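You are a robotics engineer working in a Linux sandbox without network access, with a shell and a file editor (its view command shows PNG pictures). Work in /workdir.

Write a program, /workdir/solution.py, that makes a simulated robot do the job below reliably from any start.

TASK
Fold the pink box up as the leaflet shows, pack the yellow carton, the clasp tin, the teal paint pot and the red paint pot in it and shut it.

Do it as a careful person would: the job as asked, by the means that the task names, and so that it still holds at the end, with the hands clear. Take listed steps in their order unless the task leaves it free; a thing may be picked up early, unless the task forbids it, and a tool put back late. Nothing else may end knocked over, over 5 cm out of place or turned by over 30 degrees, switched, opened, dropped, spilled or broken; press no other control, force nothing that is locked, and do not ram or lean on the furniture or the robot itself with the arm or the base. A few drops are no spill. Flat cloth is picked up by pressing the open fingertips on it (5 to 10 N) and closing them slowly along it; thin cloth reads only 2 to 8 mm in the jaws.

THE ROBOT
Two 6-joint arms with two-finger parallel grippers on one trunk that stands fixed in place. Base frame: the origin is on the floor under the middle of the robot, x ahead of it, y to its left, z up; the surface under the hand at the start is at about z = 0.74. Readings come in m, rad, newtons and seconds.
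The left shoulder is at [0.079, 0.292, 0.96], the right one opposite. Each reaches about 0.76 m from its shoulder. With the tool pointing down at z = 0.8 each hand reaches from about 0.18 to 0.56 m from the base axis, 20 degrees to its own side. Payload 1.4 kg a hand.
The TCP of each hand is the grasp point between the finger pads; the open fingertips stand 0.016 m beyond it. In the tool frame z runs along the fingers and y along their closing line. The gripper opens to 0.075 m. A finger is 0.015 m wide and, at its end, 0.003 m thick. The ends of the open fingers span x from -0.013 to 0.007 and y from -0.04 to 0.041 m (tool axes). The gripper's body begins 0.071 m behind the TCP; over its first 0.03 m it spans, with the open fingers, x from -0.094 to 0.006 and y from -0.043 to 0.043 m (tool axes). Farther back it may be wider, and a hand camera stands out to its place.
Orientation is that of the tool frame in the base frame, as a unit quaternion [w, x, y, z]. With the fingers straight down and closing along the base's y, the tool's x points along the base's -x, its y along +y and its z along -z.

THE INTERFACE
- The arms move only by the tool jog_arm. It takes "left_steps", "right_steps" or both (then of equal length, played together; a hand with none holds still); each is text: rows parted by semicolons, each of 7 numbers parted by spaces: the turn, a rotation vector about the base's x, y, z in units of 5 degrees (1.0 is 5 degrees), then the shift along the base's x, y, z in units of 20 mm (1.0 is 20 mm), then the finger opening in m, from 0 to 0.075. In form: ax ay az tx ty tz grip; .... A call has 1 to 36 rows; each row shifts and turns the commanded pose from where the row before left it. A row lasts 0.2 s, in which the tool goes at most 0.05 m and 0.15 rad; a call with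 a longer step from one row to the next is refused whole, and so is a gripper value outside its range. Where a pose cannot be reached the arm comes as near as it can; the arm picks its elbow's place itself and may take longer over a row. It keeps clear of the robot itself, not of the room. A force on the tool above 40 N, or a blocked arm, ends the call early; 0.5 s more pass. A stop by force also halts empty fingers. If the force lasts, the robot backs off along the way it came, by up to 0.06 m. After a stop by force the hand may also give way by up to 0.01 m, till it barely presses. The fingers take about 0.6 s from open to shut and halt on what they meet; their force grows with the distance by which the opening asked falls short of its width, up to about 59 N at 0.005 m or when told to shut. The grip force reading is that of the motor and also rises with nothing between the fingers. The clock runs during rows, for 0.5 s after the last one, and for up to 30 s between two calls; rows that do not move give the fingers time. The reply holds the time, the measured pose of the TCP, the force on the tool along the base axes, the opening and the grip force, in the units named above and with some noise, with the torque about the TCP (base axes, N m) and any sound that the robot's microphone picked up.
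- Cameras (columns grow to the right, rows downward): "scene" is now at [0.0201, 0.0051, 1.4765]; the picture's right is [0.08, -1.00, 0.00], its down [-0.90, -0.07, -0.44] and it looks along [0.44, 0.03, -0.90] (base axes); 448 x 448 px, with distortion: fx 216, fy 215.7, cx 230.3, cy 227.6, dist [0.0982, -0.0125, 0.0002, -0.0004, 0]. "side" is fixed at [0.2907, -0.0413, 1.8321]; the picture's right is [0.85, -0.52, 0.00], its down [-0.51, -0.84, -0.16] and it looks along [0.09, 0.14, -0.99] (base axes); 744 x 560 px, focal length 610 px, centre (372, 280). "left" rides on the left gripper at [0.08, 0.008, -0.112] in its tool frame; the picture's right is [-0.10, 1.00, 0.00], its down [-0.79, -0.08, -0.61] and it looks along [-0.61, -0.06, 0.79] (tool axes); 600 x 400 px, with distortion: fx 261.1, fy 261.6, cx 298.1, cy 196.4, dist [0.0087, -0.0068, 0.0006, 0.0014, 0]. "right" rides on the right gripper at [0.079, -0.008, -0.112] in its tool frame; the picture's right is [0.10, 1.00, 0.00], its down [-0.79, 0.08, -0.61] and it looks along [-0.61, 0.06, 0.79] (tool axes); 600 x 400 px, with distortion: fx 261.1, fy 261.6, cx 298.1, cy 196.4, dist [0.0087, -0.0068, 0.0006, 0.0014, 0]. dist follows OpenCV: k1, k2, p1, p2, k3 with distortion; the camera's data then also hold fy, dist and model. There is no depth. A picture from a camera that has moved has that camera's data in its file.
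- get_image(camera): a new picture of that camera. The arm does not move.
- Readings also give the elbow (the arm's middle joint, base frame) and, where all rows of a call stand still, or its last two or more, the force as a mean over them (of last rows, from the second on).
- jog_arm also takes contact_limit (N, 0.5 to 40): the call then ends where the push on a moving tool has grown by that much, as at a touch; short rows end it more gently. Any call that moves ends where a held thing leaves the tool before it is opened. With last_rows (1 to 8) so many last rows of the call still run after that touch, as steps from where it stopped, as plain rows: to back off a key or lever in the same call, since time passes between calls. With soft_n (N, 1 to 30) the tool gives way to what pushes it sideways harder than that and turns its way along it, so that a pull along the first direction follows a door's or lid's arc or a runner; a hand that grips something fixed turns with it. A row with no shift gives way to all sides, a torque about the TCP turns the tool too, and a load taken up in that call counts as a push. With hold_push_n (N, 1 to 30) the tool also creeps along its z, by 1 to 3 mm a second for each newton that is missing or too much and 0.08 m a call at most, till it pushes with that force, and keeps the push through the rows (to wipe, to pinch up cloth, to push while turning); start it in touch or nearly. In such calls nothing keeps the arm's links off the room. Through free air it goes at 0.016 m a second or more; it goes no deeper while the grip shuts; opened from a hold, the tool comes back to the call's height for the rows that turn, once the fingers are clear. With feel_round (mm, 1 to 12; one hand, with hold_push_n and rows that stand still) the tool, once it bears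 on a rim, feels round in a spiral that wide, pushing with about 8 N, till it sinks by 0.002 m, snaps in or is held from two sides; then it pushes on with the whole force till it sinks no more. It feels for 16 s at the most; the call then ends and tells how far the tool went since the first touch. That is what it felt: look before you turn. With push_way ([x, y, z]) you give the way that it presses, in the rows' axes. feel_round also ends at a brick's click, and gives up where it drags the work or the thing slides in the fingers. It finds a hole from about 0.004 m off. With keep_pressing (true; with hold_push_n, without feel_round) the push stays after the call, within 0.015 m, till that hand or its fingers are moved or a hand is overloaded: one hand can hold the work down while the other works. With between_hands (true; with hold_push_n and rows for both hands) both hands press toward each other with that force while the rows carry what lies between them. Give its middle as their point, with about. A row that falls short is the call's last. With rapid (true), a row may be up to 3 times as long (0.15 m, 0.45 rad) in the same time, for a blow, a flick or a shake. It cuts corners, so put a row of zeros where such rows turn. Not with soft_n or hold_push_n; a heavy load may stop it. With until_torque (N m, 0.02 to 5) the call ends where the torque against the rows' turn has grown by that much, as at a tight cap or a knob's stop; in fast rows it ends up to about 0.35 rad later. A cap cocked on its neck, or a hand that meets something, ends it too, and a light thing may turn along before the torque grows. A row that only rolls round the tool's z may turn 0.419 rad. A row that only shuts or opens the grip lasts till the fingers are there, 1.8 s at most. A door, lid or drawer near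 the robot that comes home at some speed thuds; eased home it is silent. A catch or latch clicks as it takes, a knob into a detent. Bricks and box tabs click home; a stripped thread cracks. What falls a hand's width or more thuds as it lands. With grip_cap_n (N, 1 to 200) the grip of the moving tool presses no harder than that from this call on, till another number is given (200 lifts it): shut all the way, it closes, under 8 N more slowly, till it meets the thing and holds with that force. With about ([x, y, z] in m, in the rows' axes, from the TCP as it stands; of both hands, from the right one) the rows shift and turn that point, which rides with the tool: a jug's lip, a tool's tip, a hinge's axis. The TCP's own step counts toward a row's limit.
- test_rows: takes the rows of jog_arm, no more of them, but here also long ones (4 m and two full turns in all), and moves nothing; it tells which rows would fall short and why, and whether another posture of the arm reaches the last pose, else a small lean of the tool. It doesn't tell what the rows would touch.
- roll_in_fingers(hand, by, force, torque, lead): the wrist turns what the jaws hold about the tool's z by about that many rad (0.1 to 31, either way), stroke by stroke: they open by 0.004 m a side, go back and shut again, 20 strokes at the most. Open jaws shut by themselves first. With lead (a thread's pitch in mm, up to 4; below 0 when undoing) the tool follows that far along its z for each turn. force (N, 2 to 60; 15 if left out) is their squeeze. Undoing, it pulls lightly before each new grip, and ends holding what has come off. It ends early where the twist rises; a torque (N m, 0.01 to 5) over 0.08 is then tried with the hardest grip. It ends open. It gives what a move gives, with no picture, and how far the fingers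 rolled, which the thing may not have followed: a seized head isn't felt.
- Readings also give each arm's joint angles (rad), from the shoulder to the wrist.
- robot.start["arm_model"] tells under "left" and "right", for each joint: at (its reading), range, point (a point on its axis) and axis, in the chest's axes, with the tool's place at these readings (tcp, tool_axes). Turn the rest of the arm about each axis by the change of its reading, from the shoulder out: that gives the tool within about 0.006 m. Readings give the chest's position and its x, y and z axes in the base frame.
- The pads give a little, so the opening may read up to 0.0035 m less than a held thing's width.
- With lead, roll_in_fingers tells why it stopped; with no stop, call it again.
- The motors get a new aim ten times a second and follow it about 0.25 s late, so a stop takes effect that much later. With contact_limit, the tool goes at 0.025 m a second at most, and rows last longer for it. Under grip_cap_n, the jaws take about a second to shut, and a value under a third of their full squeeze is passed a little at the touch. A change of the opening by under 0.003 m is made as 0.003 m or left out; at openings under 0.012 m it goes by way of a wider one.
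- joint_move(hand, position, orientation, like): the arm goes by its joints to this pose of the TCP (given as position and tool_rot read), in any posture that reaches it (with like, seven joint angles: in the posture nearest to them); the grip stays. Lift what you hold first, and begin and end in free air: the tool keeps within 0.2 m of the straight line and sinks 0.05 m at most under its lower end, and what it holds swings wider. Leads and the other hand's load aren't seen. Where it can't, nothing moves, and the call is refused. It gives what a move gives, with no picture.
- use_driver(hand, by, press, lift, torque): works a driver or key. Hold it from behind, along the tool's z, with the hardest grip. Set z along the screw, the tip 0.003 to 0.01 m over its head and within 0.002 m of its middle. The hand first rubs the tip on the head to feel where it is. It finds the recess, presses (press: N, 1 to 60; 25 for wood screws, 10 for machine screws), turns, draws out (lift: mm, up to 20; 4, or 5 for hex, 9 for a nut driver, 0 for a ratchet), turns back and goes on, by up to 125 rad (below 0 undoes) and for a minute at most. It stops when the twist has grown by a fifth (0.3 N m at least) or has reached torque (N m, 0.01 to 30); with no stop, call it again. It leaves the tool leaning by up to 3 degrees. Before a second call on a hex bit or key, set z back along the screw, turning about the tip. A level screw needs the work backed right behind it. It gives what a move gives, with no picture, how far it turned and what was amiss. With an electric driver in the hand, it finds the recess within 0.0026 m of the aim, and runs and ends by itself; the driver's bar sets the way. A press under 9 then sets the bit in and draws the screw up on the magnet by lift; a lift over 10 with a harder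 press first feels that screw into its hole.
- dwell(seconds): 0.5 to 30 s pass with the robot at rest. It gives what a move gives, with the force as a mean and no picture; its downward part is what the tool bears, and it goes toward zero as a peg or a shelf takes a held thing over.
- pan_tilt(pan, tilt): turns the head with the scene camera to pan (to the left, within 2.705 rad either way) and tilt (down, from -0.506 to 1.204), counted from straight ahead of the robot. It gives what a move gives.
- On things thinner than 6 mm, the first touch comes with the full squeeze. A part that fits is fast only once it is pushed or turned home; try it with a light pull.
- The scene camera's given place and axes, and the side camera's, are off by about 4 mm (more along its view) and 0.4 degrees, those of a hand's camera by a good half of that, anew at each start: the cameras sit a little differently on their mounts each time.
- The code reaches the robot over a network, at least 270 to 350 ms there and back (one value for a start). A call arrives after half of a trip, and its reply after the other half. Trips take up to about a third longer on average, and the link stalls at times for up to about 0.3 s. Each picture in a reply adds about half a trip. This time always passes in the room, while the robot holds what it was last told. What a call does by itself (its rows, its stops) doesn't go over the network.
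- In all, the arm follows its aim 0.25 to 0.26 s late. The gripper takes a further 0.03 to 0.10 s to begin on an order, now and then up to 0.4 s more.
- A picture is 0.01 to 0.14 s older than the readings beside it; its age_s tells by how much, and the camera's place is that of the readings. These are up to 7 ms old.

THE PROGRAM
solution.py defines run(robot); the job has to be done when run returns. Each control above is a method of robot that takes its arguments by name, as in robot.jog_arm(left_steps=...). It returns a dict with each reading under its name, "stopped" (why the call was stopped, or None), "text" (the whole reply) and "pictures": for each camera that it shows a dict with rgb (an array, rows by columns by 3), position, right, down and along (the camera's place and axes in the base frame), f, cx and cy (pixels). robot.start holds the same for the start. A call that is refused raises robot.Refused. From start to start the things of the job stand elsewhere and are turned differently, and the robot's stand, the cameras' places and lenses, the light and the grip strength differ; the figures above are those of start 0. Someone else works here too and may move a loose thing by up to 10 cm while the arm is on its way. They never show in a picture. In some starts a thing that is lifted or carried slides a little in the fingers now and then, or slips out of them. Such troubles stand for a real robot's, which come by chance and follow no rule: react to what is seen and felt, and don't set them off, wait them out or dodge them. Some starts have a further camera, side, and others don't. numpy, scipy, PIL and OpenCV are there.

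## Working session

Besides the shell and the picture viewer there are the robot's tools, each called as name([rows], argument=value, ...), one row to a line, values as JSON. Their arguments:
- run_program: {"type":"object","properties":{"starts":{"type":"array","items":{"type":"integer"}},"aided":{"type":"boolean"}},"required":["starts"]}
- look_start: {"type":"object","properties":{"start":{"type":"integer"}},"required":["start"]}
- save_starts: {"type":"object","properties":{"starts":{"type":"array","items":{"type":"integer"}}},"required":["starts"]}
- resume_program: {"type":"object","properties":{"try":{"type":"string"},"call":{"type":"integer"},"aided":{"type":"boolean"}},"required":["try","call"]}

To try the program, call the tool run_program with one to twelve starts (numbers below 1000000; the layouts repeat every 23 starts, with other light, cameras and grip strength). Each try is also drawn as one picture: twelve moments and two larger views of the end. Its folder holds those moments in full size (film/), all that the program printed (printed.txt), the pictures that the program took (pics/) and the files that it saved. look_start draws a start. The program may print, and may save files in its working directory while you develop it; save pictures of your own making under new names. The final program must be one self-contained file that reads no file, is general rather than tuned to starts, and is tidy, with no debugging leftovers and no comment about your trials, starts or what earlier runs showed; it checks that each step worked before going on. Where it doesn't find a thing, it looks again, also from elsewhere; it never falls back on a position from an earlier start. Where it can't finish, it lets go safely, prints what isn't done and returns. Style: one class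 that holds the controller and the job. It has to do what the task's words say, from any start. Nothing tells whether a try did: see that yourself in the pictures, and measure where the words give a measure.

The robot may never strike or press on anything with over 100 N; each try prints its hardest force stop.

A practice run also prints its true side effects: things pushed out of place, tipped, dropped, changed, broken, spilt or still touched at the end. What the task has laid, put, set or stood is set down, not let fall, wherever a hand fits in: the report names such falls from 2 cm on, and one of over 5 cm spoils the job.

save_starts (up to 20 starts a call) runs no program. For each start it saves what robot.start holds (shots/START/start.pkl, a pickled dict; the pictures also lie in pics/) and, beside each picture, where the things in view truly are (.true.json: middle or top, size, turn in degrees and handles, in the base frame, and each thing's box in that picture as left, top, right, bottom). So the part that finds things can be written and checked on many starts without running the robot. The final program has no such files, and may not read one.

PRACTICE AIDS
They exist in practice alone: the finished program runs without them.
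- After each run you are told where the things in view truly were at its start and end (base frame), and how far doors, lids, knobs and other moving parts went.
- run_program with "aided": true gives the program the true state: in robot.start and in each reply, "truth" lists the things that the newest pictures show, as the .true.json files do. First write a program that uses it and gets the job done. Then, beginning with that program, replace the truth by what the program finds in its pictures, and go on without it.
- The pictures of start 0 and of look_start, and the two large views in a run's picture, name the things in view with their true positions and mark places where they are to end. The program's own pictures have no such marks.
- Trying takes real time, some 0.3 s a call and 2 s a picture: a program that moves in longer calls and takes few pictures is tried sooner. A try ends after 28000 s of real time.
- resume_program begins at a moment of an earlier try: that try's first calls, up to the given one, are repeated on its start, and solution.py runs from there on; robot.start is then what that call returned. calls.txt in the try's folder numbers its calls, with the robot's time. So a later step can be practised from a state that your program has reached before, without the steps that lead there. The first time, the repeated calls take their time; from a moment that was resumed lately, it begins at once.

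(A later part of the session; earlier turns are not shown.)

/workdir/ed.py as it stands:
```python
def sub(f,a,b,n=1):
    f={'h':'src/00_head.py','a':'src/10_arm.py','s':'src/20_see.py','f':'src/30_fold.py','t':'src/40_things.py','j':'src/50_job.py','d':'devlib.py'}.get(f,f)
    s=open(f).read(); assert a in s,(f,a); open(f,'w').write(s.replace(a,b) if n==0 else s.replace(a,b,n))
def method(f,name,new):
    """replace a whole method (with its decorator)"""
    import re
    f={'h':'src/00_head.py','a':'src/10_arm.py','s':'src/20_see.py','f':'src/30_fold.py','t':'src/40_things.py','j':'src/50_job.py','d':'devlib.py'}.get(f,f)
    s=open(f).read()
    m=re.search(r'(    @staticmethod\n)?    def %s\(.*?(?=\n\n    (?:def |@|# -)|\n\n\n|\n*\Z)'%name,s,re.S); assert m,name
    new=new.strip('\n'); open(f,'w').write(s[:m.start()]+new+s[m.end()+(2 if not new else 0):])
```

```bash
cd /workdir; ls; wc -l src/*.py devlib.py ed.py; cat src/00_head.py src/10_arm.py
```

```text
__pycache__
dev.py
devlib.py
dry.py
dry2.py
dry3.py
ed.py
fit0.py
fitbody.py
lib.py
mont.py
old
pics
runs
shots
solution.py
src
start0
states
stiff.py
t0.py
t1.py
t2.py
t_bias.py
t_bias2.py
t_cal.py
t_col.py
t_ears.py
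t_fp.py
t_front.py
t_grasp.py
t_hov.py
t_hov2.py
t_layouts.py
t_map.py
t_match.py
t_scene.py
v
  142 src/00_head.py
  241 src/10_arm.py
  369 src/20_see.py
  449 src/30_fold.py
  300 src/40_things.py
   38 src/50_job.py
  135 devlib.py
   10 ed.py
 1684 total
"""Folds the pink mailer box, packs the four things of the kit into it and shuts it.

Lengths are in mm, angles of the card in degrees, joint angles in rad. The world frame is the
robot's base frame lifted to the table top. The box has a frame of its own in the middle of its
floor: u runs across it, v towards the lid.
"""
import itertools
import re
from collections import namedtuple
from functools import partial

import cv2
import numpy as np
from scipy import ndimage
from scipy.optimize import least_squares
from scipy.spatial.transform import Rotation

EX, EY, EZ = np.eye(3)
ORIGIN = 740.0 * EZ
SIDE = {"left": 1, "right": -1}
OTHER = {"left": "right", "right": "left"}

# The arms.
JOINT_RANGE = np.array([[-2.58, 2.58], [-1.536, 2.059], [0.035, 3.054],
                        [-1.536, 1.536], [0.035, 3.107], [-2.059, 2.059]])
JOINT_STIFFNESS = 1e3 * np.array([320, 350, 350, 17, 16.5, 10])
JOINT_FRICTION = 1e-3 * np.array([0.7, 1.5, 1.5, 4.5, 4.5, 5.0])
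UPPER_ARM, FOREARM, WRIST, ELBOW_KINK = 264.0, 252.24, 74.0, 0.24017
WRIST_TO_TCP = np.array([44.0, 0.0, 166.3])
FINGER_END = 16.0
# What a hand is to do: where its TCP is to be, its tool axes, its opening and the force that it is to exert.
Aim = namedtuple("Aim", "tcp axes grip force")
# A jog row, with the aim, the commanded pose and the joints' last directions that it leaves, and the aims to come.
Row = namedtuple("Row", "text aim pose heading rest")
# Spread of an arm's errors: joint zeros, place of the shoulder, place and turn of its camera.
ARM_SPREAD = np.array([.015, .015, .015, .07, .04, .04, 25, 10, 10, 2, 2, 2, .005, .005, .005])

# Corners of a gripper from the middle of its fingertips: x, y outside the finger, z (tool axes).
GRIPPER = np.array([(7, 3, 0), (-13, 3, 0), (6, 12, -28), (-40, 12, -28), (6, 33, -62), (-94, 33, -80),
                    (6, 38, -114), (-94, 38, -120), (82, -10, -128), (105, -10, -146)])
TRUNK_FRONT, TRUNK_TOP, SHOULDER_RADIUS = 157.0, 124.0, 75.0

# The things to pack: the hand that takes each, its size, the sums of log red, green and blue by which it
# stands out from the table, how far its shape alone counts from near, its place and heading in the box,
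# and how far beside that place it comes down. The lid's wings need the room along the side walls.
Thing = namedtuple("Thing", "hand length width height tints shape slot beside")
THINGS = {
    "yellow carton": Thing("right", 85, 48, 26, [(3, 3, -3)], 0.6, (24.5, 20, 0), 0),
    "clasp tin": Thing("right", 50, 50, 22, [(3, 3, 3)], 1.0, (-43.5, 20, 0), -6),
    "teal paint pot": Thing("left", 34, 34, 32, [(-4, 4, 0), (-4, -2, 6)], 0.5, (-32, -29, -90), 0),
    "red paint pot": Thing("left", 34, 34, 32, [(4, -4, 0), (6, 10, -16)], 0.5, (32, -29, -90), 0),
}
PACKING_PITCHES = (16, 24, 32)
ALL_PITCHES = (-24, -16, -8, 0, 8, 16, 24, 32, 41, 50)

# The map of the table.
CELL, MAP_LOW, MAP_HIGH = 4.0, (150, -620), (860, 620)

# The blank: each panel with its parent, a point of its crease, the way out from it, its corners.
CARD = 2.5
Panel = namedtuple("Panel", "parent crease out corners")


def across(near_width, near, far_width, far):
    """Corners of a panel that lies across the middle line of the blank."""
    return [(-near_width, near), (near_width, near), (far_width, far), (-far_width, far)]


PANELS = {
    "floor": Panel(None, (0, 0), (0, 1), across(86.5, -71.5, 86.5, 71.5)),
    "front wall": Panel("floor", (0, -71.5), (0, -1), across(87.5, -71.5, 87.5, -116.6)),
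    "wall top": Panel("front wall", (0, -116.6), (0, -1), across(84, -116.6, 84, -123.4)),
    "inner wall": Panel("wall top", (0, -123.4), (0, -1), across(84, -123.4, 81.5, -167)),
    "back wall": Panel("floor", (0, 71.5), (0, 1), across(87.5, 71.5, 87.5, 116.6)),
    "lid": Panel("back wall", (0, 116.6), (0, 1), across(82, 116.6, 82, 250)),
    "flap": Panel("lid", (0, 250), (0, 1), across(77, 250, 66, 288)),
}
for _name, _parent, _crease, _out, _corners in [
        ("side", "floor", (86.5, 0), (1, 0), [(86.5, -68.2), (132, -68.2), (132, 68.2), (86.5, 68.2)]),
        ("front ear", "{} side", (110, -68.2), (0, -1),
         [(89.5, -68.2), (130, -68.2), (130, -106), (120, -127), (89.5, -127)]),
        ("back ear", "{} side", (110, 68.2), (0, 1),
         [(89.5, 68.2), (130, 68.2), (130, 101), (120, 121.5), (89.5, 121.5)]),
        ("wing", "lid", (82, 183), (1, 0),
         [(82, 123.5), (94, 127.5), (104, 138), (119.5, 165), (119.5, 229), (82, 244.4)]),
        ("tab", "inner wall", (48, -167), (0, -1), [(31, -167), (64.5, -167), (64, -170), (31.5, -170)])]:
    for _hand, _side in SIDE.items():
        _flip = np.array([-_side, 1])
        PANELS[f"{_hand} {_name}"] = Panel(_parent.format(_hand), _crease * _flip, _out * _flip, _corners * _flip)

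SIDES_UP = {f"{hand} {name}": angle for hand in SIDE for name, angle in (("side", 90), ("front ear", 90), ("back ear", 81))}
TRAY = {**SIDES_UP, "front wall": 90, "wall top": 81, "inner wall": 99}
SHUT, AJAR = {"back wall": 88, "lid": 93, "flap": 86}, {"back wall": 45, "lid": 42, "flap": 55}

# Where the box stands for each part of the work (x, y from the lane, turn), how far it is folded when
# it gets there, and the room that the hands need beside it (from and to in u, from and to in v).
Station = namedtuple("Station", "place folds room")
STATIONS = {
    "sides": Station((372, 0, -90), {}, (-215, 215, -5, 90)),
    "front": Station((402, 0, -45), SIDES_UP, (-60, 25, -250, 0)),
    "wings": Station((350, 0, -90), TRAY, (-220, 220, 180, 270)),
    "lid": Station((400, 60, -180), TRAY, (-80, 5, 0, 390)),
}
PIVOT = 60.0
# Points near the blank's rim by which it is drawn over the table.
HOLDS = [(0, -140), (0, 266)] + [(side * u, v) for side in (1, -1) for u, v in
                                 ((108, -95), (108, 0), (108, 92), (98, 195), (55, -140), (45, 266), (50, 0), (50, 150))]


class Stuck(Exception):
    """The job cannot go on."""


def turn(vector):
    """Rotation matrix of a rotation vector."""
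    return cv2.Rodrigues(np.asarray(vector, float))[0]


def turn_of(matrix):
    """Rotation vector of a rotation matrix."""
    return Rotation.from_matrix(matrix).as_rotvec()


def about(axis, degrees):
    return turn(np.asarray(axis) * np.radians(degrees))


def unit(vectors):
    return vectors / np.maximum(np.linalg.norm(vectors, axis=-1, keepdims=True), 1e-9)


def flat(point, z=0.0):
    """The point over or under the given one at height z."""
    return np.array([point[0], point[1], z], float)


def polar(degrees):
    return np.array([np.cos(np.radians(degrees)), np.sin(np.radians(degrees))])


def wrap(degrees, period=360):
    return (degrees + period / 2) % period - period / 2


class BoxPacker:
    """Drives both arms, reads the cameras and does the job."""

    def __init__(self, robot):
        self.robot = robot
        self.reading = robot.start
        self.skew = {hand: np.zeros(15) for hand in SIDE}
        self.mount, self.sent, self.aim, self.lead, self.heading = {}, {}, {}, {}, {}
        for hand in SIDE:
            self.sync(hand)
            tcp, axes = self.sent[hand]
            eye, view = self.read_place(robot.start["pictures"][hand])
            self.mount[hand] = axes.T @ (eye - tcp), axes.T @ view
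        self.place = np.zeros(3)
        self.folds = dict.fromkeys(PANELS, 0.0)
        self.rims = self.borders()
        self.things, self.packed = {}, []
        self.table, self.lane, self.clicks = None, 0.0, 0
        self.glare = dict.fromkeys(SIDE, 0.0)

    # ------------------------------------------------------------------ kinematics

    @staticmethod
    def forward(hand, q):
        """TCP, tool axes and Jacobian of an ideal arm at these joint angles."""
        side = SIDE[hand]
        radial = flat(polar(np.degrees(-side * q[0])))
        level = np.array([-radial[1], radial[0], 0])
        base = np.array([60.0, 300 * side, 220])
        shoulder = base + 20 * radial
        slopes = q[1], q[1] + q[2] - ELBOW_KINK, q[1] + q[2] + q[3]
        upper, lower, last = (radial * np.sin(a) + EZ * np.cos(a) for a in slopes)
        elbow = shoulder + UPPER_ARM * upper
        cuff = elbow + FOREARM * lower
        wrist = cuff + WRIST * last
        pivot = np.cross(last, level)
        z = last * np.sin(q[4]) - side * level * np.cos(q[4])
        x = -turn(-side * z * q[5]) @ pivot
        axes = np.column_stack([x, np.cross(z, x), z])
        tcp = wrist + axes @ WRIST_TO_TCP
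        joints = np.array([-side * EZ, level, level, level, side * pivot, -side * z])
        arms = tcp - np.array([base, shoulder, elbow, cuff, wrist, wrist])
        return tcp, axes, np.hstack([np.cross(joints, arms), joints]).T

    @staticmethod
    def inverse(hand, tcp, axes):
        """Joint angles of an ideal arm for this pose; the elbow is nearly straight where it is too far."""
        side = SIDE[hand]
        wrist = tcp - axes @ WRIST_TO_TCP - (60, 300 * side, 220)
        radial = unit(flat(wrist))
        level = np.array([-radial[1], radial[0], 0])
        z = axes[:, 2]
        pitch = np.arctan2(z @ radial, -z[2])
        out, up = wrist @ radial - 20 - WRIST * np.sin(pitch), wrist[2] + WRIST * np.cos(pitch)
        bend = np.arccos(np.clip((out ** 2 + up ** 2 - UPPER_ARM ** 2 - FOREARM ** 2)
                                 / (2 * UPPER_ARM * FOREARM), -1, 0.985))
        lift = np.arctan2(out, up) - np.arctan2(FOREARM * np.sin(bend), UPPER_ARM + FOREARM * np.cos(bend))
        pivot = radial * np.cos(pitch) + EZ * np.sin(pitch)
        roll = np.arctan2(np.cross(pivot, axes[:, 0]) @ z, -pivot @ axes[:, 0])
        return np.array([-side * np.arctan2(radial[1], radial[0]), lift, bend + ELBOW_KINK,
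                         np.pi - pitch - lift - bend - ELBOW_KINK,
                         np.pi / 2 + side * np.arcsin(z @ level), side * roll])

    def angles(self, hand):
        """The joint angles as they are read."""
        tcp = 1e3 * np.array(self.reading[hand + "_position"]) - ORIGIN
        axes = Rotation.from_quat(np.roll(self.reading[hand + "_tool_rot"], -1)).as_matrix()
        return self.inverse(hand, tcp, axes)

    def true_pose(self, hand, q=None, skew=None):
        """Where the tool truly is at these readings (the present ones by default)."""
        skew = self.skew[hand] if skew is None else skew
        tcp, axes, _ = self.forward(hand, (self.angles(hand) if q is None else q) + skew[:6])
        return tcp + skew[6:9], axes

    def joints(self, hand, aim):
        """The readings at which the tool truly is at its aim."""
        return self.inverse(hand, aim.tcp - self.skew[hand][6:9], aim.axes) - self.skew[hand][:6]

    def slack(self, hand, aim):
        """How far the arm is from its joint limits and from full stretch at this aim (rad)."""
        q = self.joints(hand, aim)
        return min(*(q - JOINT_RANGE[:, 0]), *(JOINT_RANGE[:, 1] - q), (q[2] - ELBOW_KINK - 0.25) / 2)

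    # ------------------------------------------------------------------ moving

    @staticmethod
    def stance(hand, out, tilt=0.0, pitch=0.0):
        """Tool axes with the jaws closing along `out`.

        The hand leans towards `out` by `tilt` and towards its camera by `pitch`. The camera is on
        the robot's side or on the hand's own.
        """
        camera = np.cross(EZ, out)
        camera = camera * np.sign(camera @ (-1, 0.7 * SIDE[hand], 0))
        upright = np.column_stack([camera, np.cross(camera, EZ), -EZ])
        return about(np.cross(EZ, out), tilt) @ about(np.cross(EZ, camera), pitch) @ upright

    @staticmethod
    def tip_at(point, axes, grip=0.0, finger=None, force=(0, 0, 0)):
        """The aim that puts a fingertip at a point: the one on the side `finger`, else their middle."""
        shift = 0 if finger is None else np.sign(axes[:, 1] @ finger) * grip / 2
        return Aim(point - axes @ (0, shift, FINGER_END), axes, grip, np.array(force, float))

    def tip(self, hand, finger=None):
        """Where that fingertip is now."""
        tcp, axes = self.true_pose(hand)
        return tcp - self.tip_at(np.zeros(3), axes, self.opening(hand), finger).tcp

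    def opening(self, hand):
        return 1e3 * self.reading[hand + "_gripper_width"]

    def sync(self, hand):
        """Takes the measured pose for the commanded one."""
        self.sent[hand] = self.forward(hand, self.angles(hand))[:2]
        grip = self.aim[hand].grip if hand in self.aim else min(75.0, self.opening(hand))
        self.aim[hand] = Aim(*self.true_pose(hand), grip, np.zeros(3))
        self.lead[hand], self.heading[hand] = np.zeros(6), np.zeros(6)

    def rows(self, hand, aims, speed):
        """The jog rows along straight lines through the aims, made up for the give and friction of the joints."""
        rows, start, (tcp, axes), heading = [], self.aim[hand], self.sent[hand], self.heading[hand]
        before = self.joints(hand, start)
        for index, end in enumerate(aims):
            swing = turn_of(end.axes @ start.axes.T)
            count = max(1, int(np.ceil(max(np.linalg.norm(end.tcp - start.tcp) / (0.2 * speed),
                                           np.linalg.norm(swing) / 0.14))))
            for part in np.arange(1, count + 1) / count:
                aim = Aim(start.tcp + part * (end.tcp - start.tcp), turn(part * swing) @ start.axes,
                          start.grip + part * (end.grip - start.grip), start.force + part * (end.force - start.force))
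                q = self.joints(hand, aim)
                heading, before = np.clip(heading + (q - before) / 0.002, -1, 1), q
                load = np.r_[aim.force, np.cross(FINGER_END * aim.axes[:, 2], aim.force)] @ self.forward(hand, q)[2]
                q = q + self.lead[hand] + JOINT_FRICTION * heading + load / JOINT_STIFFNESS
                next_tcp, next_axes, _ = self.forward(hand, np.clip(q, *(JOINT_RANGE + (0.02, -0.02)).T))
                step = np.r_[np.degrees(turn_of(next_axes @ axes.T)) / 5, (next_tcp - tcp) / 20]
                split = int(max(np.linalg.norm(step[:3]) / 1.7, np.linalg.norm(step[3:]) / 2.45)) + 1
                text = " ".join(f"{x:.4f}" for x in (*step / split, aim.grip / 1e3))
                tcp, axes = next_tcp, next_axes
                rows += [Row(text, aim, (tcp, axes), heading, aims[index:])] * split
            start = end
        return rows

    def move(self, paths, speed=200.0, laden=False, **options):
        """Takes each hand in `paths` through its aims; tells whether they got there unhindered.

        Card that springs out of the fingers ends a call, too. Unless the hand is `laden`, it goes on then.
        """
        rows = {hand: self.rows(hand, aims, speed) for hand, aims in paths.items()}
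        length = max(map(len, rows.values()))
        for own in rows.values():
            own += [own[-1]._replace(text=f"0 0 0 0 0 0 {own[-1].aim.grip / 1e3:.4f}")] * (length - len(own))
        for first in range(0, length, 36):
            steps = {hand + "_steps": ";".join(row.text for row in own[first:first + 36]) for hand, own in rows.items()}
            self.reading = self.robot.jog_arm(**steps, **options)
            self.clicks += self.reading["text"].count("click")
            ended = re.search(r"(?:stopped in|out of reach.*?) row (\d+)", self.reading["text"])
            last = {hand: own[:first + (int(ended[1]) if ended else 36)][-1] for hand, own in rows.items()}
            for hand, row in last.items():
                _, self.aim[hand], self.sent[hand], self.heading[hand], _ = row
            if self.reading["stopped"]:
                onward = "left the tool" in self.reading["text"] and not laden
                rest = {hand: [aim] for hand, aim in self.aim.items() if hand not in paths and aim.force.any()}
                rest.update({hand: row.rest for hand, row in last.items() if onward})
                for hand in SIDE:
                    self.sync(hand)
                return bool(rest) and self.move(rest, speed, **options) and onward
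            if ended:
                return False
        return True

    def go(self, hand, *aims, **options):
        return self.move({hand: aims}, **options)

    def shifted(self, hand, shift, **changes):
        """The hand's present aim, shifted and without force."""
        aim = self.aim[hand]
        return aim._replace(**{"tcp": aim.tcp + shift, "force": np.zeros(3), **changes})

    def route(self, hand, goal, over):
        """Aims that lead to the goal by the joints, with the TCP at least `over` high on the way."""
        ends = [aim._replace(tcp=flat(aim.tcp, max(over, aim.tcp[2])), force=np.zeros(3))
                for aim in (self.aim[hand], goal)]
        first, last = (self.joints(hand, aim) for aim in ends)
        count = 1 + int(max(np.linalg.norm(ends[1].tcp - ends[0].tcp) / 35,
                            np.linalg.norm(turn_of(ends[1].axes @ ends[0].axes.T)) / 0.13))
        aims = ends[:1] if ends[0].tcp[2] > self.aim[hand].tcp[2] + 1 else []
        for part in np.arange(1, count + 1) / count:
            tcp, axes = self.true_pose(hand, first + part * (last - first))
            aims.append(goal._replace(tcp=flat(tcp, max(tcp[2], over)), axes=axes, force=np.zeros(3)))
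        return aims + [goal]

    def travel(self, goals, over=110.0):
        """Brings each hand in `goals` to its aim through free air."""
        for _ in range(2):
            for hand in goals:
                self.lead[hand] = np.zeros(6)
            arrived = self.move({hand: self.route(hand, goal, over) for hand, goal in goals.items()})
            astray = [hand for hand in goals if not arrived or self.error(hand) > 14]
            for hand in astray:
                self.sync(hand)
            if not arrived:
                raise Stuck("an arm was stopped on its way")
            if not astray:
                return

    def error(self, hand):
        return np.linalg.norm(self.true_pose(hand)[0] - self.aim[hand].tcp)

    def settle(self, *hands, within=0.8):
        """Makes up for what the soft joints fall short of the aim."""
        for _ in range(3):
            off = [hand for hand in hands if self.error(hand) > within]
            if not off:
                return
            for hand in off:
                short = np.clip(self.joints(hand, self.aim[hand]) - self.angles(hand), -0.03, 0.03)
                self.lead[hand] += 0.75 * short
                self.heading[hand] = np.clip(self.heading[hand] + np.clip(short / 0.002, -1.2, 1.2), -1, 1)
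            self.move({hand: [self.aim[hand]] for hand in off})

    def parked(self, hand):
        return Aim(np.array([250.0, 280 * SIDE[hand], 280]), self.stance(hand, EY, pitch=20),
                   self.aim[hand].grip, np.zeros(3))

    def park(self, *hands):
        goals = {hand: self.parked(hand) for hand in hands
                 if np.linalg.norm(self.aim[hand].tcp - self.parked(hand).tcp) > 20}
        if goals:
            self.travel(goals, over=130)

    def swing_aside(self):
        """Both hands from their parking places to where they hide nothing from the head camera."""
        aims = {}
        for hand, side in SIDE.items():
            swing, base = about(EZ, 45 * side), np.array([60.0, 300 * side, 0])
            aim = self.parked(hand)
            aims[hand] = aim._replace(tcp=base + swing @ (aim.tcp - base), axes=swing @ aim.axes)
        self.travel(aims)
```

```bash
cd /workdir; cat src/20_see.py
```

```text
    # ------------------------------------------------------------------ cameras

    @staticmethod
    def read_place(picture):
        """Place and axes of a camera as its picture tells them."""
        view = np.column_stack([picture[key] for key in ("right", "down", "along")])
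        return 1e3 * np.array(picture["position"]) - ORIGIN, Rotation.from_matrix(view).as_matrix()

    def camera_pose(self, hand, q, skew=None):
        """True place and axes of a hand's camera at these readings."""
        skew = self.skew[hand] if skew is None else skew
        tcp, axes = self.true_pose(hand, q, skew)
        eye, view = self.mount[hand]
        return tcp + axes @ (eye + skew[9:12]), axes @ turn(skew[12:]) @ view

    @staticmethod
    def burnt(picture):
        """The share of a picture that is plain white."""
        return (picture["rgb"][::4, ::4].min(-1) > 245).mean()

    def shoot(self, camera):
        """A new picture, with the camera's place `eye` and its axes `view` in the world frame.

        The exposure wavers, so a picture that is burnt out is taken again.
        """
        pictures = []
        while len(pictures) < 4 and all(self.burnt(picture) > 0.15 for picture in pictures):
            pictures.append(dict(self.robot.get_image(camera=camera)["pictures"][camera]))
        picture = min(pictures, key=self.burnt)
        eye, view = self.read_place(picture)
        if camera in SIDE:
            axes = view @ self.mount[camera][1].T
            picture["q"] = self.inverse(camera, eye - axes @ self.mount[camera][0], axes)
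            eye, view = self.camera_pose(camera, picture["q"])
        picture.update(eye=eye, view=view, smooth=cv2.GaussianBlur(picture["rgb"].astype(np.float32), (0, 0), 0.7))
        return picture

    @staticmethod
    def project(picture, points):
        """Pixels of world points; those behind the camera or far to its side land outside the picture."""
        seen = (points - picture["eye"]) @ picture["view"]
        x, y = np.moveaxis(seen[..., :2] / np.maximum(seen[..., 2:], 1.0), -1, 0)
        k1, k2, p1, p2, _ = picture.get("dist", np.zeros(5))
        square = np.minimum(x * x + y * y, 3.0)
        gain = 1 + k1 * square + k2 * square ** 2
        x, y = x * gain + 2 * p1 * x * y + p2 * (square + 2 * x * x), y * gain + 2 * p2 * x * y + p1 * (square + 2 * y * y)
        pixels = np.stack([picture["f"] * x + picture["cx"], picture.get("fy", picture["f"]) * y + picture["cy"]], -1)
        return np.where(seen[..., 2:] > 20, pixels, -1e4).clip(-1e4, 1e4)

    @staticmethod
    def sample(picture, pixels):
        """Colours at a grid of pixels; black outside the picture."""
        return cv2.remap(picture["smooth"], pixels.astype(np.float32), None, cv2.INTER_LINEAR)

    def plan_view(self, picture, low, high, step, z=0.0):
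        """A grid of points between two corners at height z, and the picture's colours at them."""
        x, y = np.meshgrid(np.arange(low[0], high[0], step), np.arange(low[1], high[1], step), indexing="ij")
        points = np.stack([x, y, np.full(x.shape, z)], -1)
        return points, self.sample(picture, self.project(picture, points))

    # ------------------------------------------------------------------ the model of the box

    @staticmethod
    def frames(place, folds):
        """For each panel, the turn and shift that take its points from the flat blank into the world."""
        frames = {None: (about(EZ, place[2]), flat(place, CARD / 2))}
        for name, panel in PANELS.items():
            axes, shift = frames[panel.parent]
            if folds.get(name):
                bend, crease = about((panel.out[1], -panel.out[0], 0), folds[name]), flat(panel.crease)
                axes, shift = axes @ bend, shift + axes @ (crease - bend @ crease)
            frames[name] = axes, shift
        return tuple(np.array([frames[name][k] for name in PANELS]) for k in (0, 1))

    def spot(self, u, v, z=0.0):
        """World point of a point in the box's frame."""
        return flat(self.place) + self.way(u, v, z)

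    def way(self, u, v, z=0.0):
        """World direction of a direction in the box's frame."""
        return about(EZ, self.place[2]) @ (u, v, z)

    @staticmethod
    def sides(corners):
        """Start, run and outward normal of each side of a convex polygon."""
        corners = np.array(corners, float)
        runs = np.roll(corners, -1, 0) - corners
        normals = unit(runs[:, ::-1] * (1, -1))
        return corners, runs, normals * np.sign(((corners - corners.mean(0)) * normals).sum(1))[:, None]

    def first_hit(self, frames, eye, rays):
        """For each ray from the eye, the first panel that it meets (-1: none) and how far off that is."""
        hit, depth = np.full(len(rays), -1), np.full(len(rays), np.inf)
        for index, (panel, axes, shift) in enumerate(zip(PANELS.values(), *frames)):
            start, runs = (eye - shift) @ axes, rays @ axes
            reach = -start[2] / np.where(np.abs(runs[:, 2]) < 1e-6, 1e-6, runs[:, 2])
            corners, _, normals = self.sides(panel.corners)
            inside = ((start + reach[:, None] * runs)[:, :2] @ normals.T <= (corners * normals).sum(1)).all(1)
            nearer = inside & (reach > 0) & (reach < depth)
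            hit[nearer], depth[nearer] = index, reach[nearer]
        return hit, depth

    def borders(self):
        """Points round the panels: their panel, place, run and way out in it, and whether the card is cut there."""
        found = []
        for index, panel in enumerate(PANELS.values()):
            for corner, run, normal in zip(*self.sides(panel.corners)):
                length = np.linalg.norm(run)
                found += [(index, *(corner + run * at / length), 0, *run / length, 0, *normal, 0)
                          for at in np.linspace(3, length - 3, int(length / 5)) if length > 12]
        owner, local, runs, outs = np.split(np.array(found), (1, 4, 7), axis=1)
        blank = self.frames(np.zeros(3), {})
        cut = self.first_hit(blank, 1e6 * EZ, unit(local + 0.5 * outs - 1e6 * EZ))[0] < 0
        return owner[:, 0].astype(int), local, runs, outs, cut

    def edges(self, picture, frames):
        """The box's edges that show in a picture.

        Gives points on them as panel and place in it, their pixels, the normals in the picture, and
        whether the pink ends there, at the room or at a white cut face, or only changes its shade.
        """
        owner, local, runs, outs, cut = (np.repeat(part, 2, axis=0) for part in self.rims)
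        local[:, 2] = np.resize((CARD / 2, -CARD / 2), len(local))
        faces, runs, outs = (np.einsum("nij,nj->ni", frames[0][owner], part) for part in (unit(local * EZ), runs, outs))
        points = self.carried(frames, owner, local)
        rays = points - picture["eye"]
        depth = np.linalg.norm(rays, axis=1)
        white = cut & ((rays * outs).sum(1) < -0.25 * depth)
        beyond = unit(np.cross(runs, rays))
        beyond *= np.sign((beyond * np.where(white[:, None], -faces, outs)).sum(1))[:, None]
        within, front = self.first_hit(frames, picture["eye"], unit(rays - 2 * beyond))
        behind, far = self.first_hit(frames, picture["eye"], unit(rays + 3.5 * beyond))
        bent = np.abs((frames[0][behind][:, :, 2] * faces).sum(1)) < 0.8
        outline = (((beyond * faces).sum(1) > 0) & ((beyond * outs).sum(1) > 0.12)
                   & ((behind < 0) | (far > depth + 14) & (behind != owner) & (bent | (points[:, 2] > 9))))
        pixels = self.project(picture, points)
        keep = ((within >= 0) & (front > depth - 6) & (far > depth - 6)
                & np.where(white, (behind < 0) | (points[:, 2] > 9), outline)
                & (pixels > 6).all(1) & (pixels < np.array(picture["rgb"].shape[1::-1]) - 7).all(1))
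        along = unit(self.project(picture, points + runs) - pixels)
        normals = along[:, ::-1] * (1, -1)
        normals *= np.sign(((self.project(picture, points + beyond) - pixels) * normals).sum(1))[:, None]
        return owner[keep], local[keep], pixels[keep], normals[keep], (white | (behind < 0))[keep]

    @staticmethod
    def carried(frames, owner, local):
        return np.einsum("nij,nj->ni", frames[0][owner], local) + frames[1][owner]

    def contrast(self, picture, pixels, normals, lone, reach):
        """Offsets across each edge and how much the picture looks like that edge there (1: clearly)."""
        offsets = np.arange(-reach - 2.5, reach + 2.6, 0.5)
        colours = self.sample(picture, pixels[:, None] + normals[:, None] * offsets[:, None]) + 8
        logs = np.log(colours)
        step = logs[:, 3:-7] - logs[:, 7:-3]
        outline = (1.25 * step[..., 0] - step[..., 1]) / 0.08
        shade = np.abs(step.mean(-1)) / 0.05
        light = colours[..., 0] > 0.3 * np.percentile(picture["smooth"][::8, ::8, 0], 90)
        open_view = light[:, :-10] & light[:, 10:]
        in_view = (open_view.mean(1) > 0.5) & (colours.min((1, 2)) < 248)
        return offsets[5:-5], np.where(lone[:, None], outline, shade) * open_view, in_view

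    def fit(self, picture, camera=(0, 0), place=(0, 0), folds=None, reaches=(12, 8, 5, 3, 3)):
        """Fits the model to the edges in a picture.

        `camera` and `place` give the spread of their shift and turn, `folds` that of each crease
        that may have moved. Gives the picture with its camera moved, the box's place, its folds,
        the information on the change of all these, and the number of edge points that agree.
        """
        folds = folds or {}
        spread = np.r_[np.repeat(camera, 3), place[0], place[0], place[1], list(folds.values())]
        free = np.flatnonzero(spread)

        def state(x):
            change = np.zeros(len(spread))
            change[free] = x * spread[free]
            bent = {name: self.folds[name] + by for name, by in zip(folds, change[9:])}
            return (dict(picture, eye=picture["eye"] + change[:3], view=turn(change[3:6]) @ picture["view"]),
                    self.place + change[6:9], {**self.folds, **bent})

        x, information, agree = np.zeros(len(free)), np.eye(len(free)), 0
        for reach in reaches:
            moved, *box = state(x)
            owner, local, pixels, normals, lone = self.edges(moved, self.frames(*box))
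            if len(owner) < 12:
                break
            offsets, strength, _ = self.contrast(picture, pixels, normals, lone, reach)
            strength = np.sqrt(strength.clip(0))
            best = (strength * (1 - 0.4 * (offsets / reach) ** 2))[:, 1:-1].argmax(1) + 1
            before, peak, after = (strength[np.arange(len(best)), best + k] for k in (-1, 0, 1))
            off = offsets[best] + (0.25 * (after - before) / np.maximum(2 * peak - before - after, 1e-3)).clip(-.5, .5)
            slopes = np.zeros((len(owner), len(free)))
            for k, nudge in enumerate(0.01 * np.eye(len(free))):
                moved, *box = state(x + nudge)
                shifted = self.project(moved, self.carried(self.frames(*box), owner, local))
                slopes[:, k] = ((shifted - pixels) * normals).sum(1) / 0.01
            step, scale = np.zeros(len(free)), reach / 4
            for _ in range(6):
                weight = (peak > 0.8) * np.where(lone, 0.5, 0.2) / (scale ** 2 + (off - slopes @ step) ** 2)
                information = (slopes.T * weight) @ slopes + np.eye(len(free))
                step = np.linalg.solve(information, (slopes.T * weight) @ off - x)
            x = x + step
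            agree = int(((peak > 0.8) & (np.abs(off - slopes @ step) < 1)).sum())
        return *state(x), information / np.outer(spread[free], spread[free]), agree

    def support(self, picture, folds):
        """How many more of the model's edge points show in a picture than fail to, and the share that do."""
        _, _, pixels, normals, lone = self.edges(picture, self.frames(self.place, folds))
        if not len(pixels):
            return 0.0, 0.0
        _, strength, in_view = self.contrast(picture, pixels, normals, lone, 2)
        shown = strength.max(1).clip(0, 1.5)[in_view & lone] / 1.5
        return (shown - 0.4).sum(), shown.sum() / max(len(shown), 40)

    def measure(self, picture, names):
        """Updates the box's place and the named folds from a picture; gives the share of its edges that show."""
        for reaches in (20, 12, 8, 5, 3), (5, 3):
            self.place = self.fit(picture, place=(8, 3), reaches=reaches)[1]
            for name in names:
                self.folds[name] = max(range(-4, 125, 4), key=lambda angle: (
                    self.support(picture, {**self.folds, name: angle})[0] - abs(angle - self.folds[name]) / 100))
        _, self.place, self.folds, _, _ = self.fit(picture, place=(4, 2), folds=dict.fromkeys(names, 4), reaches=(4, 3))
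        return self.support(picture, self.folds)[1]

    def viewpoint(self, hand, point, height):
        """An aim from which the hand's camera sees a point of the table from above, clear of the fingers."""
        for pitch in range(-10, 41, 5):
            axes = self.stance(hand, EY, pitch=pitch)
            eye = flat(point, height) - EX * height * np.tan(np.radians(pitch + 19))
            aim = Aim(eye - axes @ self.mount[hand][0], axes, 0.0, np.zeros(3))
            if self.slack(hand, aim) > 0.1:
                break
        return aim._replace(tcp=np.maximum(aim.tcp, (250, -np.inf, height - 140)))

    def glance(self, hand, u, v, names=(), guesses=({},), height=270.0):
        """Looks at the box from over one of its points; updates its place and the named folds if the model fits.

        `guesses` are the folds from which the search begins.
        """
        place, folds = self.place.copy(), dict(self.folds)
        self.travel({hand: self.viewpoint(hand, self.spot(u, v), height)}, over=125 if len(guesses) < 2 else 230)
        picture, fits = self.shoot(hand), [(0.55, place, folds)]
        for guess in guesses:
            self.place, self.folds = place.copy(), {**folds, **guess}
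            fits.append((self.measure(picture, names), self.place, self.folds))
        share, self.place, self.folds = max(fits, key=lambda fit: fit[0])
        return share > 0.55

    def look(self, u, v, *names, guesses=({},)):
        """Glances with the clearer camera; if that fails, from the head, with the other hand, and from lower down."""
        for hand in SIDE:
            if self.aim[hand].force.any():
                self.let_go(hand, rise=90)
        best = "right" if self.glare["right"] < self.glare["left"] + 0.05 else "left"
        for attempt, (hand, height) in enumerate([(best, 270), (best, 270), (OTHER[best], 270), (best, 225), (OTHER[best], 225)]):
            if attempt == 1:
                self.find_box(self.overview())
            self.park(OTHER[hand])
            if self.glance(hand, u, v, names, guesses, height):
                return
        raise Stuck("the box does not look as it should")

    # ------------------------------------------------------------------ finding the blank

    def overview(self, pan=0.0):
        """A picture from the head with both arms out of its way."""
        self.park(*SIDE)
        self.swing_aside()
        self.reading = self.robot.pan_tilt(pan=pan, tilt=1.0)
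        picture = self.shoot("scene")
        self.park(*SIDE)
        return picture

    def panels(self, place, folds):
        """The corners of each panel in the world."""
        return [np.array([flat(corner) for corner in panel.corners]) @ axes.T + shift
                for panel, axes, shift in zip(PANELS.values(), *self.frames(place, folds))]

    @staticmethod
    def paint(shape, outlines):
        """A mask with these outlines (rows, columns) filled."""
        mask = np.zeros(shape, np.uint8)
        for outline in outlines:
            cv2.fillPoly(mask, [np.round(outline[:, 1::-1]).astype(np.int32)], 1)
        return mask

    def find_box(self, picture):
        """Finds the box, folded as far as it is, in a picture from the head."""
        step, eye = 5.0, picture["eye"]
        points, colours = self.plan_view(picture, (-80, -650), (1050, 650), step)
        pink = np.log(colours + 8) @ (1.3, -1.6, 0.6)
        middle = pink[(np.abs(points[..., :2] - (480, 0)) < (180, 330)).all(-1)]
        pink = ((pink - np.percentile(middle, 30)) / np.ptp(np.percentile(middle, (30, 88)))).clip(0, 1)
        best, guess = -np.inf, flat(self.place)
        for yaw in range(0, 360, 3):
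            shadows = [eye + (corners - eye) * eye[2] / (eye[2] - corners[:, 2:])
                       for corners in self.panels((*guess[:2], yaw), self.folds)]
            shape = self.paint((129, 129), [(shadow - guess) / step + 64 for shadow in shadows]).astype(np.float32)
            shape = 2 * shape - cv2.dilate(shape, np.ones((11, 11)))
            score = cv2.matchTemplate(pink.astype(np.float32), shape, cv2.TM_CCORR) / (shape > 0).sum()
            if score.max() > best:
                row, column = np.unravel_index(score.argmax(), score.shape)
                best, self.place = score.max(), np.array([*points[row + 64, column + 64, :2], wrap(yaw)])
        self.place = self.fit(picture, camera=(3, 0.002), place=(10, 4), reaches=(5, 3, 2))[1]
        return best > 0.5

    def survey_poses(self, hand, count=8):
        """Poses that differ well from each other and in which the hand's camera sees the blank."""
        side, picture = SIDE[hand], self.robot.start["pictures"][hand]
        corners = np.concatenate(self.panels(self.place, self.folds))
        poses = []
        for x, y, z, lean, pitch, roll in itertools.product(
                (310, 390, 470, 550), (-70, 20, 110), (100, 150), (-10, 15, 40), (0, 25), (-40, 0, 90)):
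            axes = about(EX, -side * lean) @ about(EY, -pitch) @ about(EZ, -side * roll) @ self.stance(hand, EY)
            aim = Aim(np.array([x, side * y, z], float), axes, 0.0, np.zeros(3))
            q, wrist = self.joints(hand, aim), aim.tcp - axes @ WRIST_TO_TCP
            eye, view = self.camera_pose(hand, q)
            pixels = self.project(dict(picture, eye=eye, view=view), corners)
            if (self.slack(hand, aim) > 0.2 and min(eye[0], wrist[0] - 40) > 200 and eye[2] > 120
                    and max(abs(eye[1]), abs(wrist[1])) < 240
                    and ((pixels > 0) & (pixels < (600, 280))).all(1).mean() > 0.45):
                poses.append((q, aim))
        chosen = [self.joints(hand, self.aim[hand])]
        picked = []
        for _ in range(min(count, len(poses))):
            picked.append(max(poses, key=lambda pose: min(np.linalg.norm(pose[0] - q) for q in chosen)))
            chosen.append(picked[-1][0])
        order = min(itertools.permutations(range(len(picked))),
                    key=lambda tour: np.abs(np.diff([chosen[k + 1] for k in (-1, *tour, -1)], axis=0)).max(1).sum())
        return [picked[k][1] for k in order]

    def calibrate(self):
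        """Learns where each hand and its camera truly are from pictures of the flat blank."""
        sights, first = [], self.place.copy()
        for hand in SIDE:
            for aim in self.survey_poses(hand):
                self.travel({hand: aim}, over=100)
                picture = self.shoot(hand)
                self.glare[hand] += (self.burnt(picture) - self.glare[hand]) / 5
                seen, _, _, information, agree = self.fit(picture, camera=(15, 0.06), reaches=(36, 30, 20, 12, 8, 5, 3, 3))
                if agree > 50:
                    lever = np.eye(6)
                    lever[:3, 3:] = np.cross(np.eye(3), seen["eye"] - self.true_pose(hand)[0]).T
                    doubt = np.linalg.inv(information) + lever @ np.diag([0.8] * 3 + [0.003] * 3) ** 2 @ lever.T
                    sights.append((hand, picture["q"], self.place.copy(), seen["eye"], seen["view"],
                                   np.linalg.inv(np.linalg.cholesky(doubt))))
                    self.adjust(sights, first)
            self.park(hand)
        return all(sum(sight[0] == hand for sight in sights) >= 4 for hand in SIDE)

    def adjust(self, sights, first):
        """The arms' errors and the blank's place that explain all sights of it best."""
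        def misfit(x):
            skews, place = dict(zip(SIDE, x[:30].reshape(2, 15) * ARM_SPREAD)), first + x[30:] * (6, 6, 1)
            errors = [x]
            for hand, q, assumed, eye, view, weight in sights:
                swing = about(EZ, place[2] - assumed[2])
                own_eye, own_view = self.camera_pose(hand, q, skews[hand])
                errors.append(weight @ np.r_[flat(place) + swing @ (eye - flat(assumed)) - own_eye,
                                             turn_of(swing @ view @ own_view.T)])
            return np.concatenate(errors)

        start = np.r_[self.skew["left"] / ARM_SPREAD, self.skew["right"] / ARM_SPREAD, (self.place - first) / (6, 6, 1)]
        result = least_squares(misfit, start, loss="soft_l1", f_scale=2, max_nfev=12)
        self.place = first + result.x[30:] * (6, 6, 1)
        for hand, skew in zip(SIDE, result.x[:30].reshape(2, 15) * ARM_SPREAD):
            q = self.joints(hand, self.aim[hand])
            self.skew[hand] = skew
            self.aim[hand] = Aim(*self.true_pose(hand, q), *self.aim[hand][2:])
```

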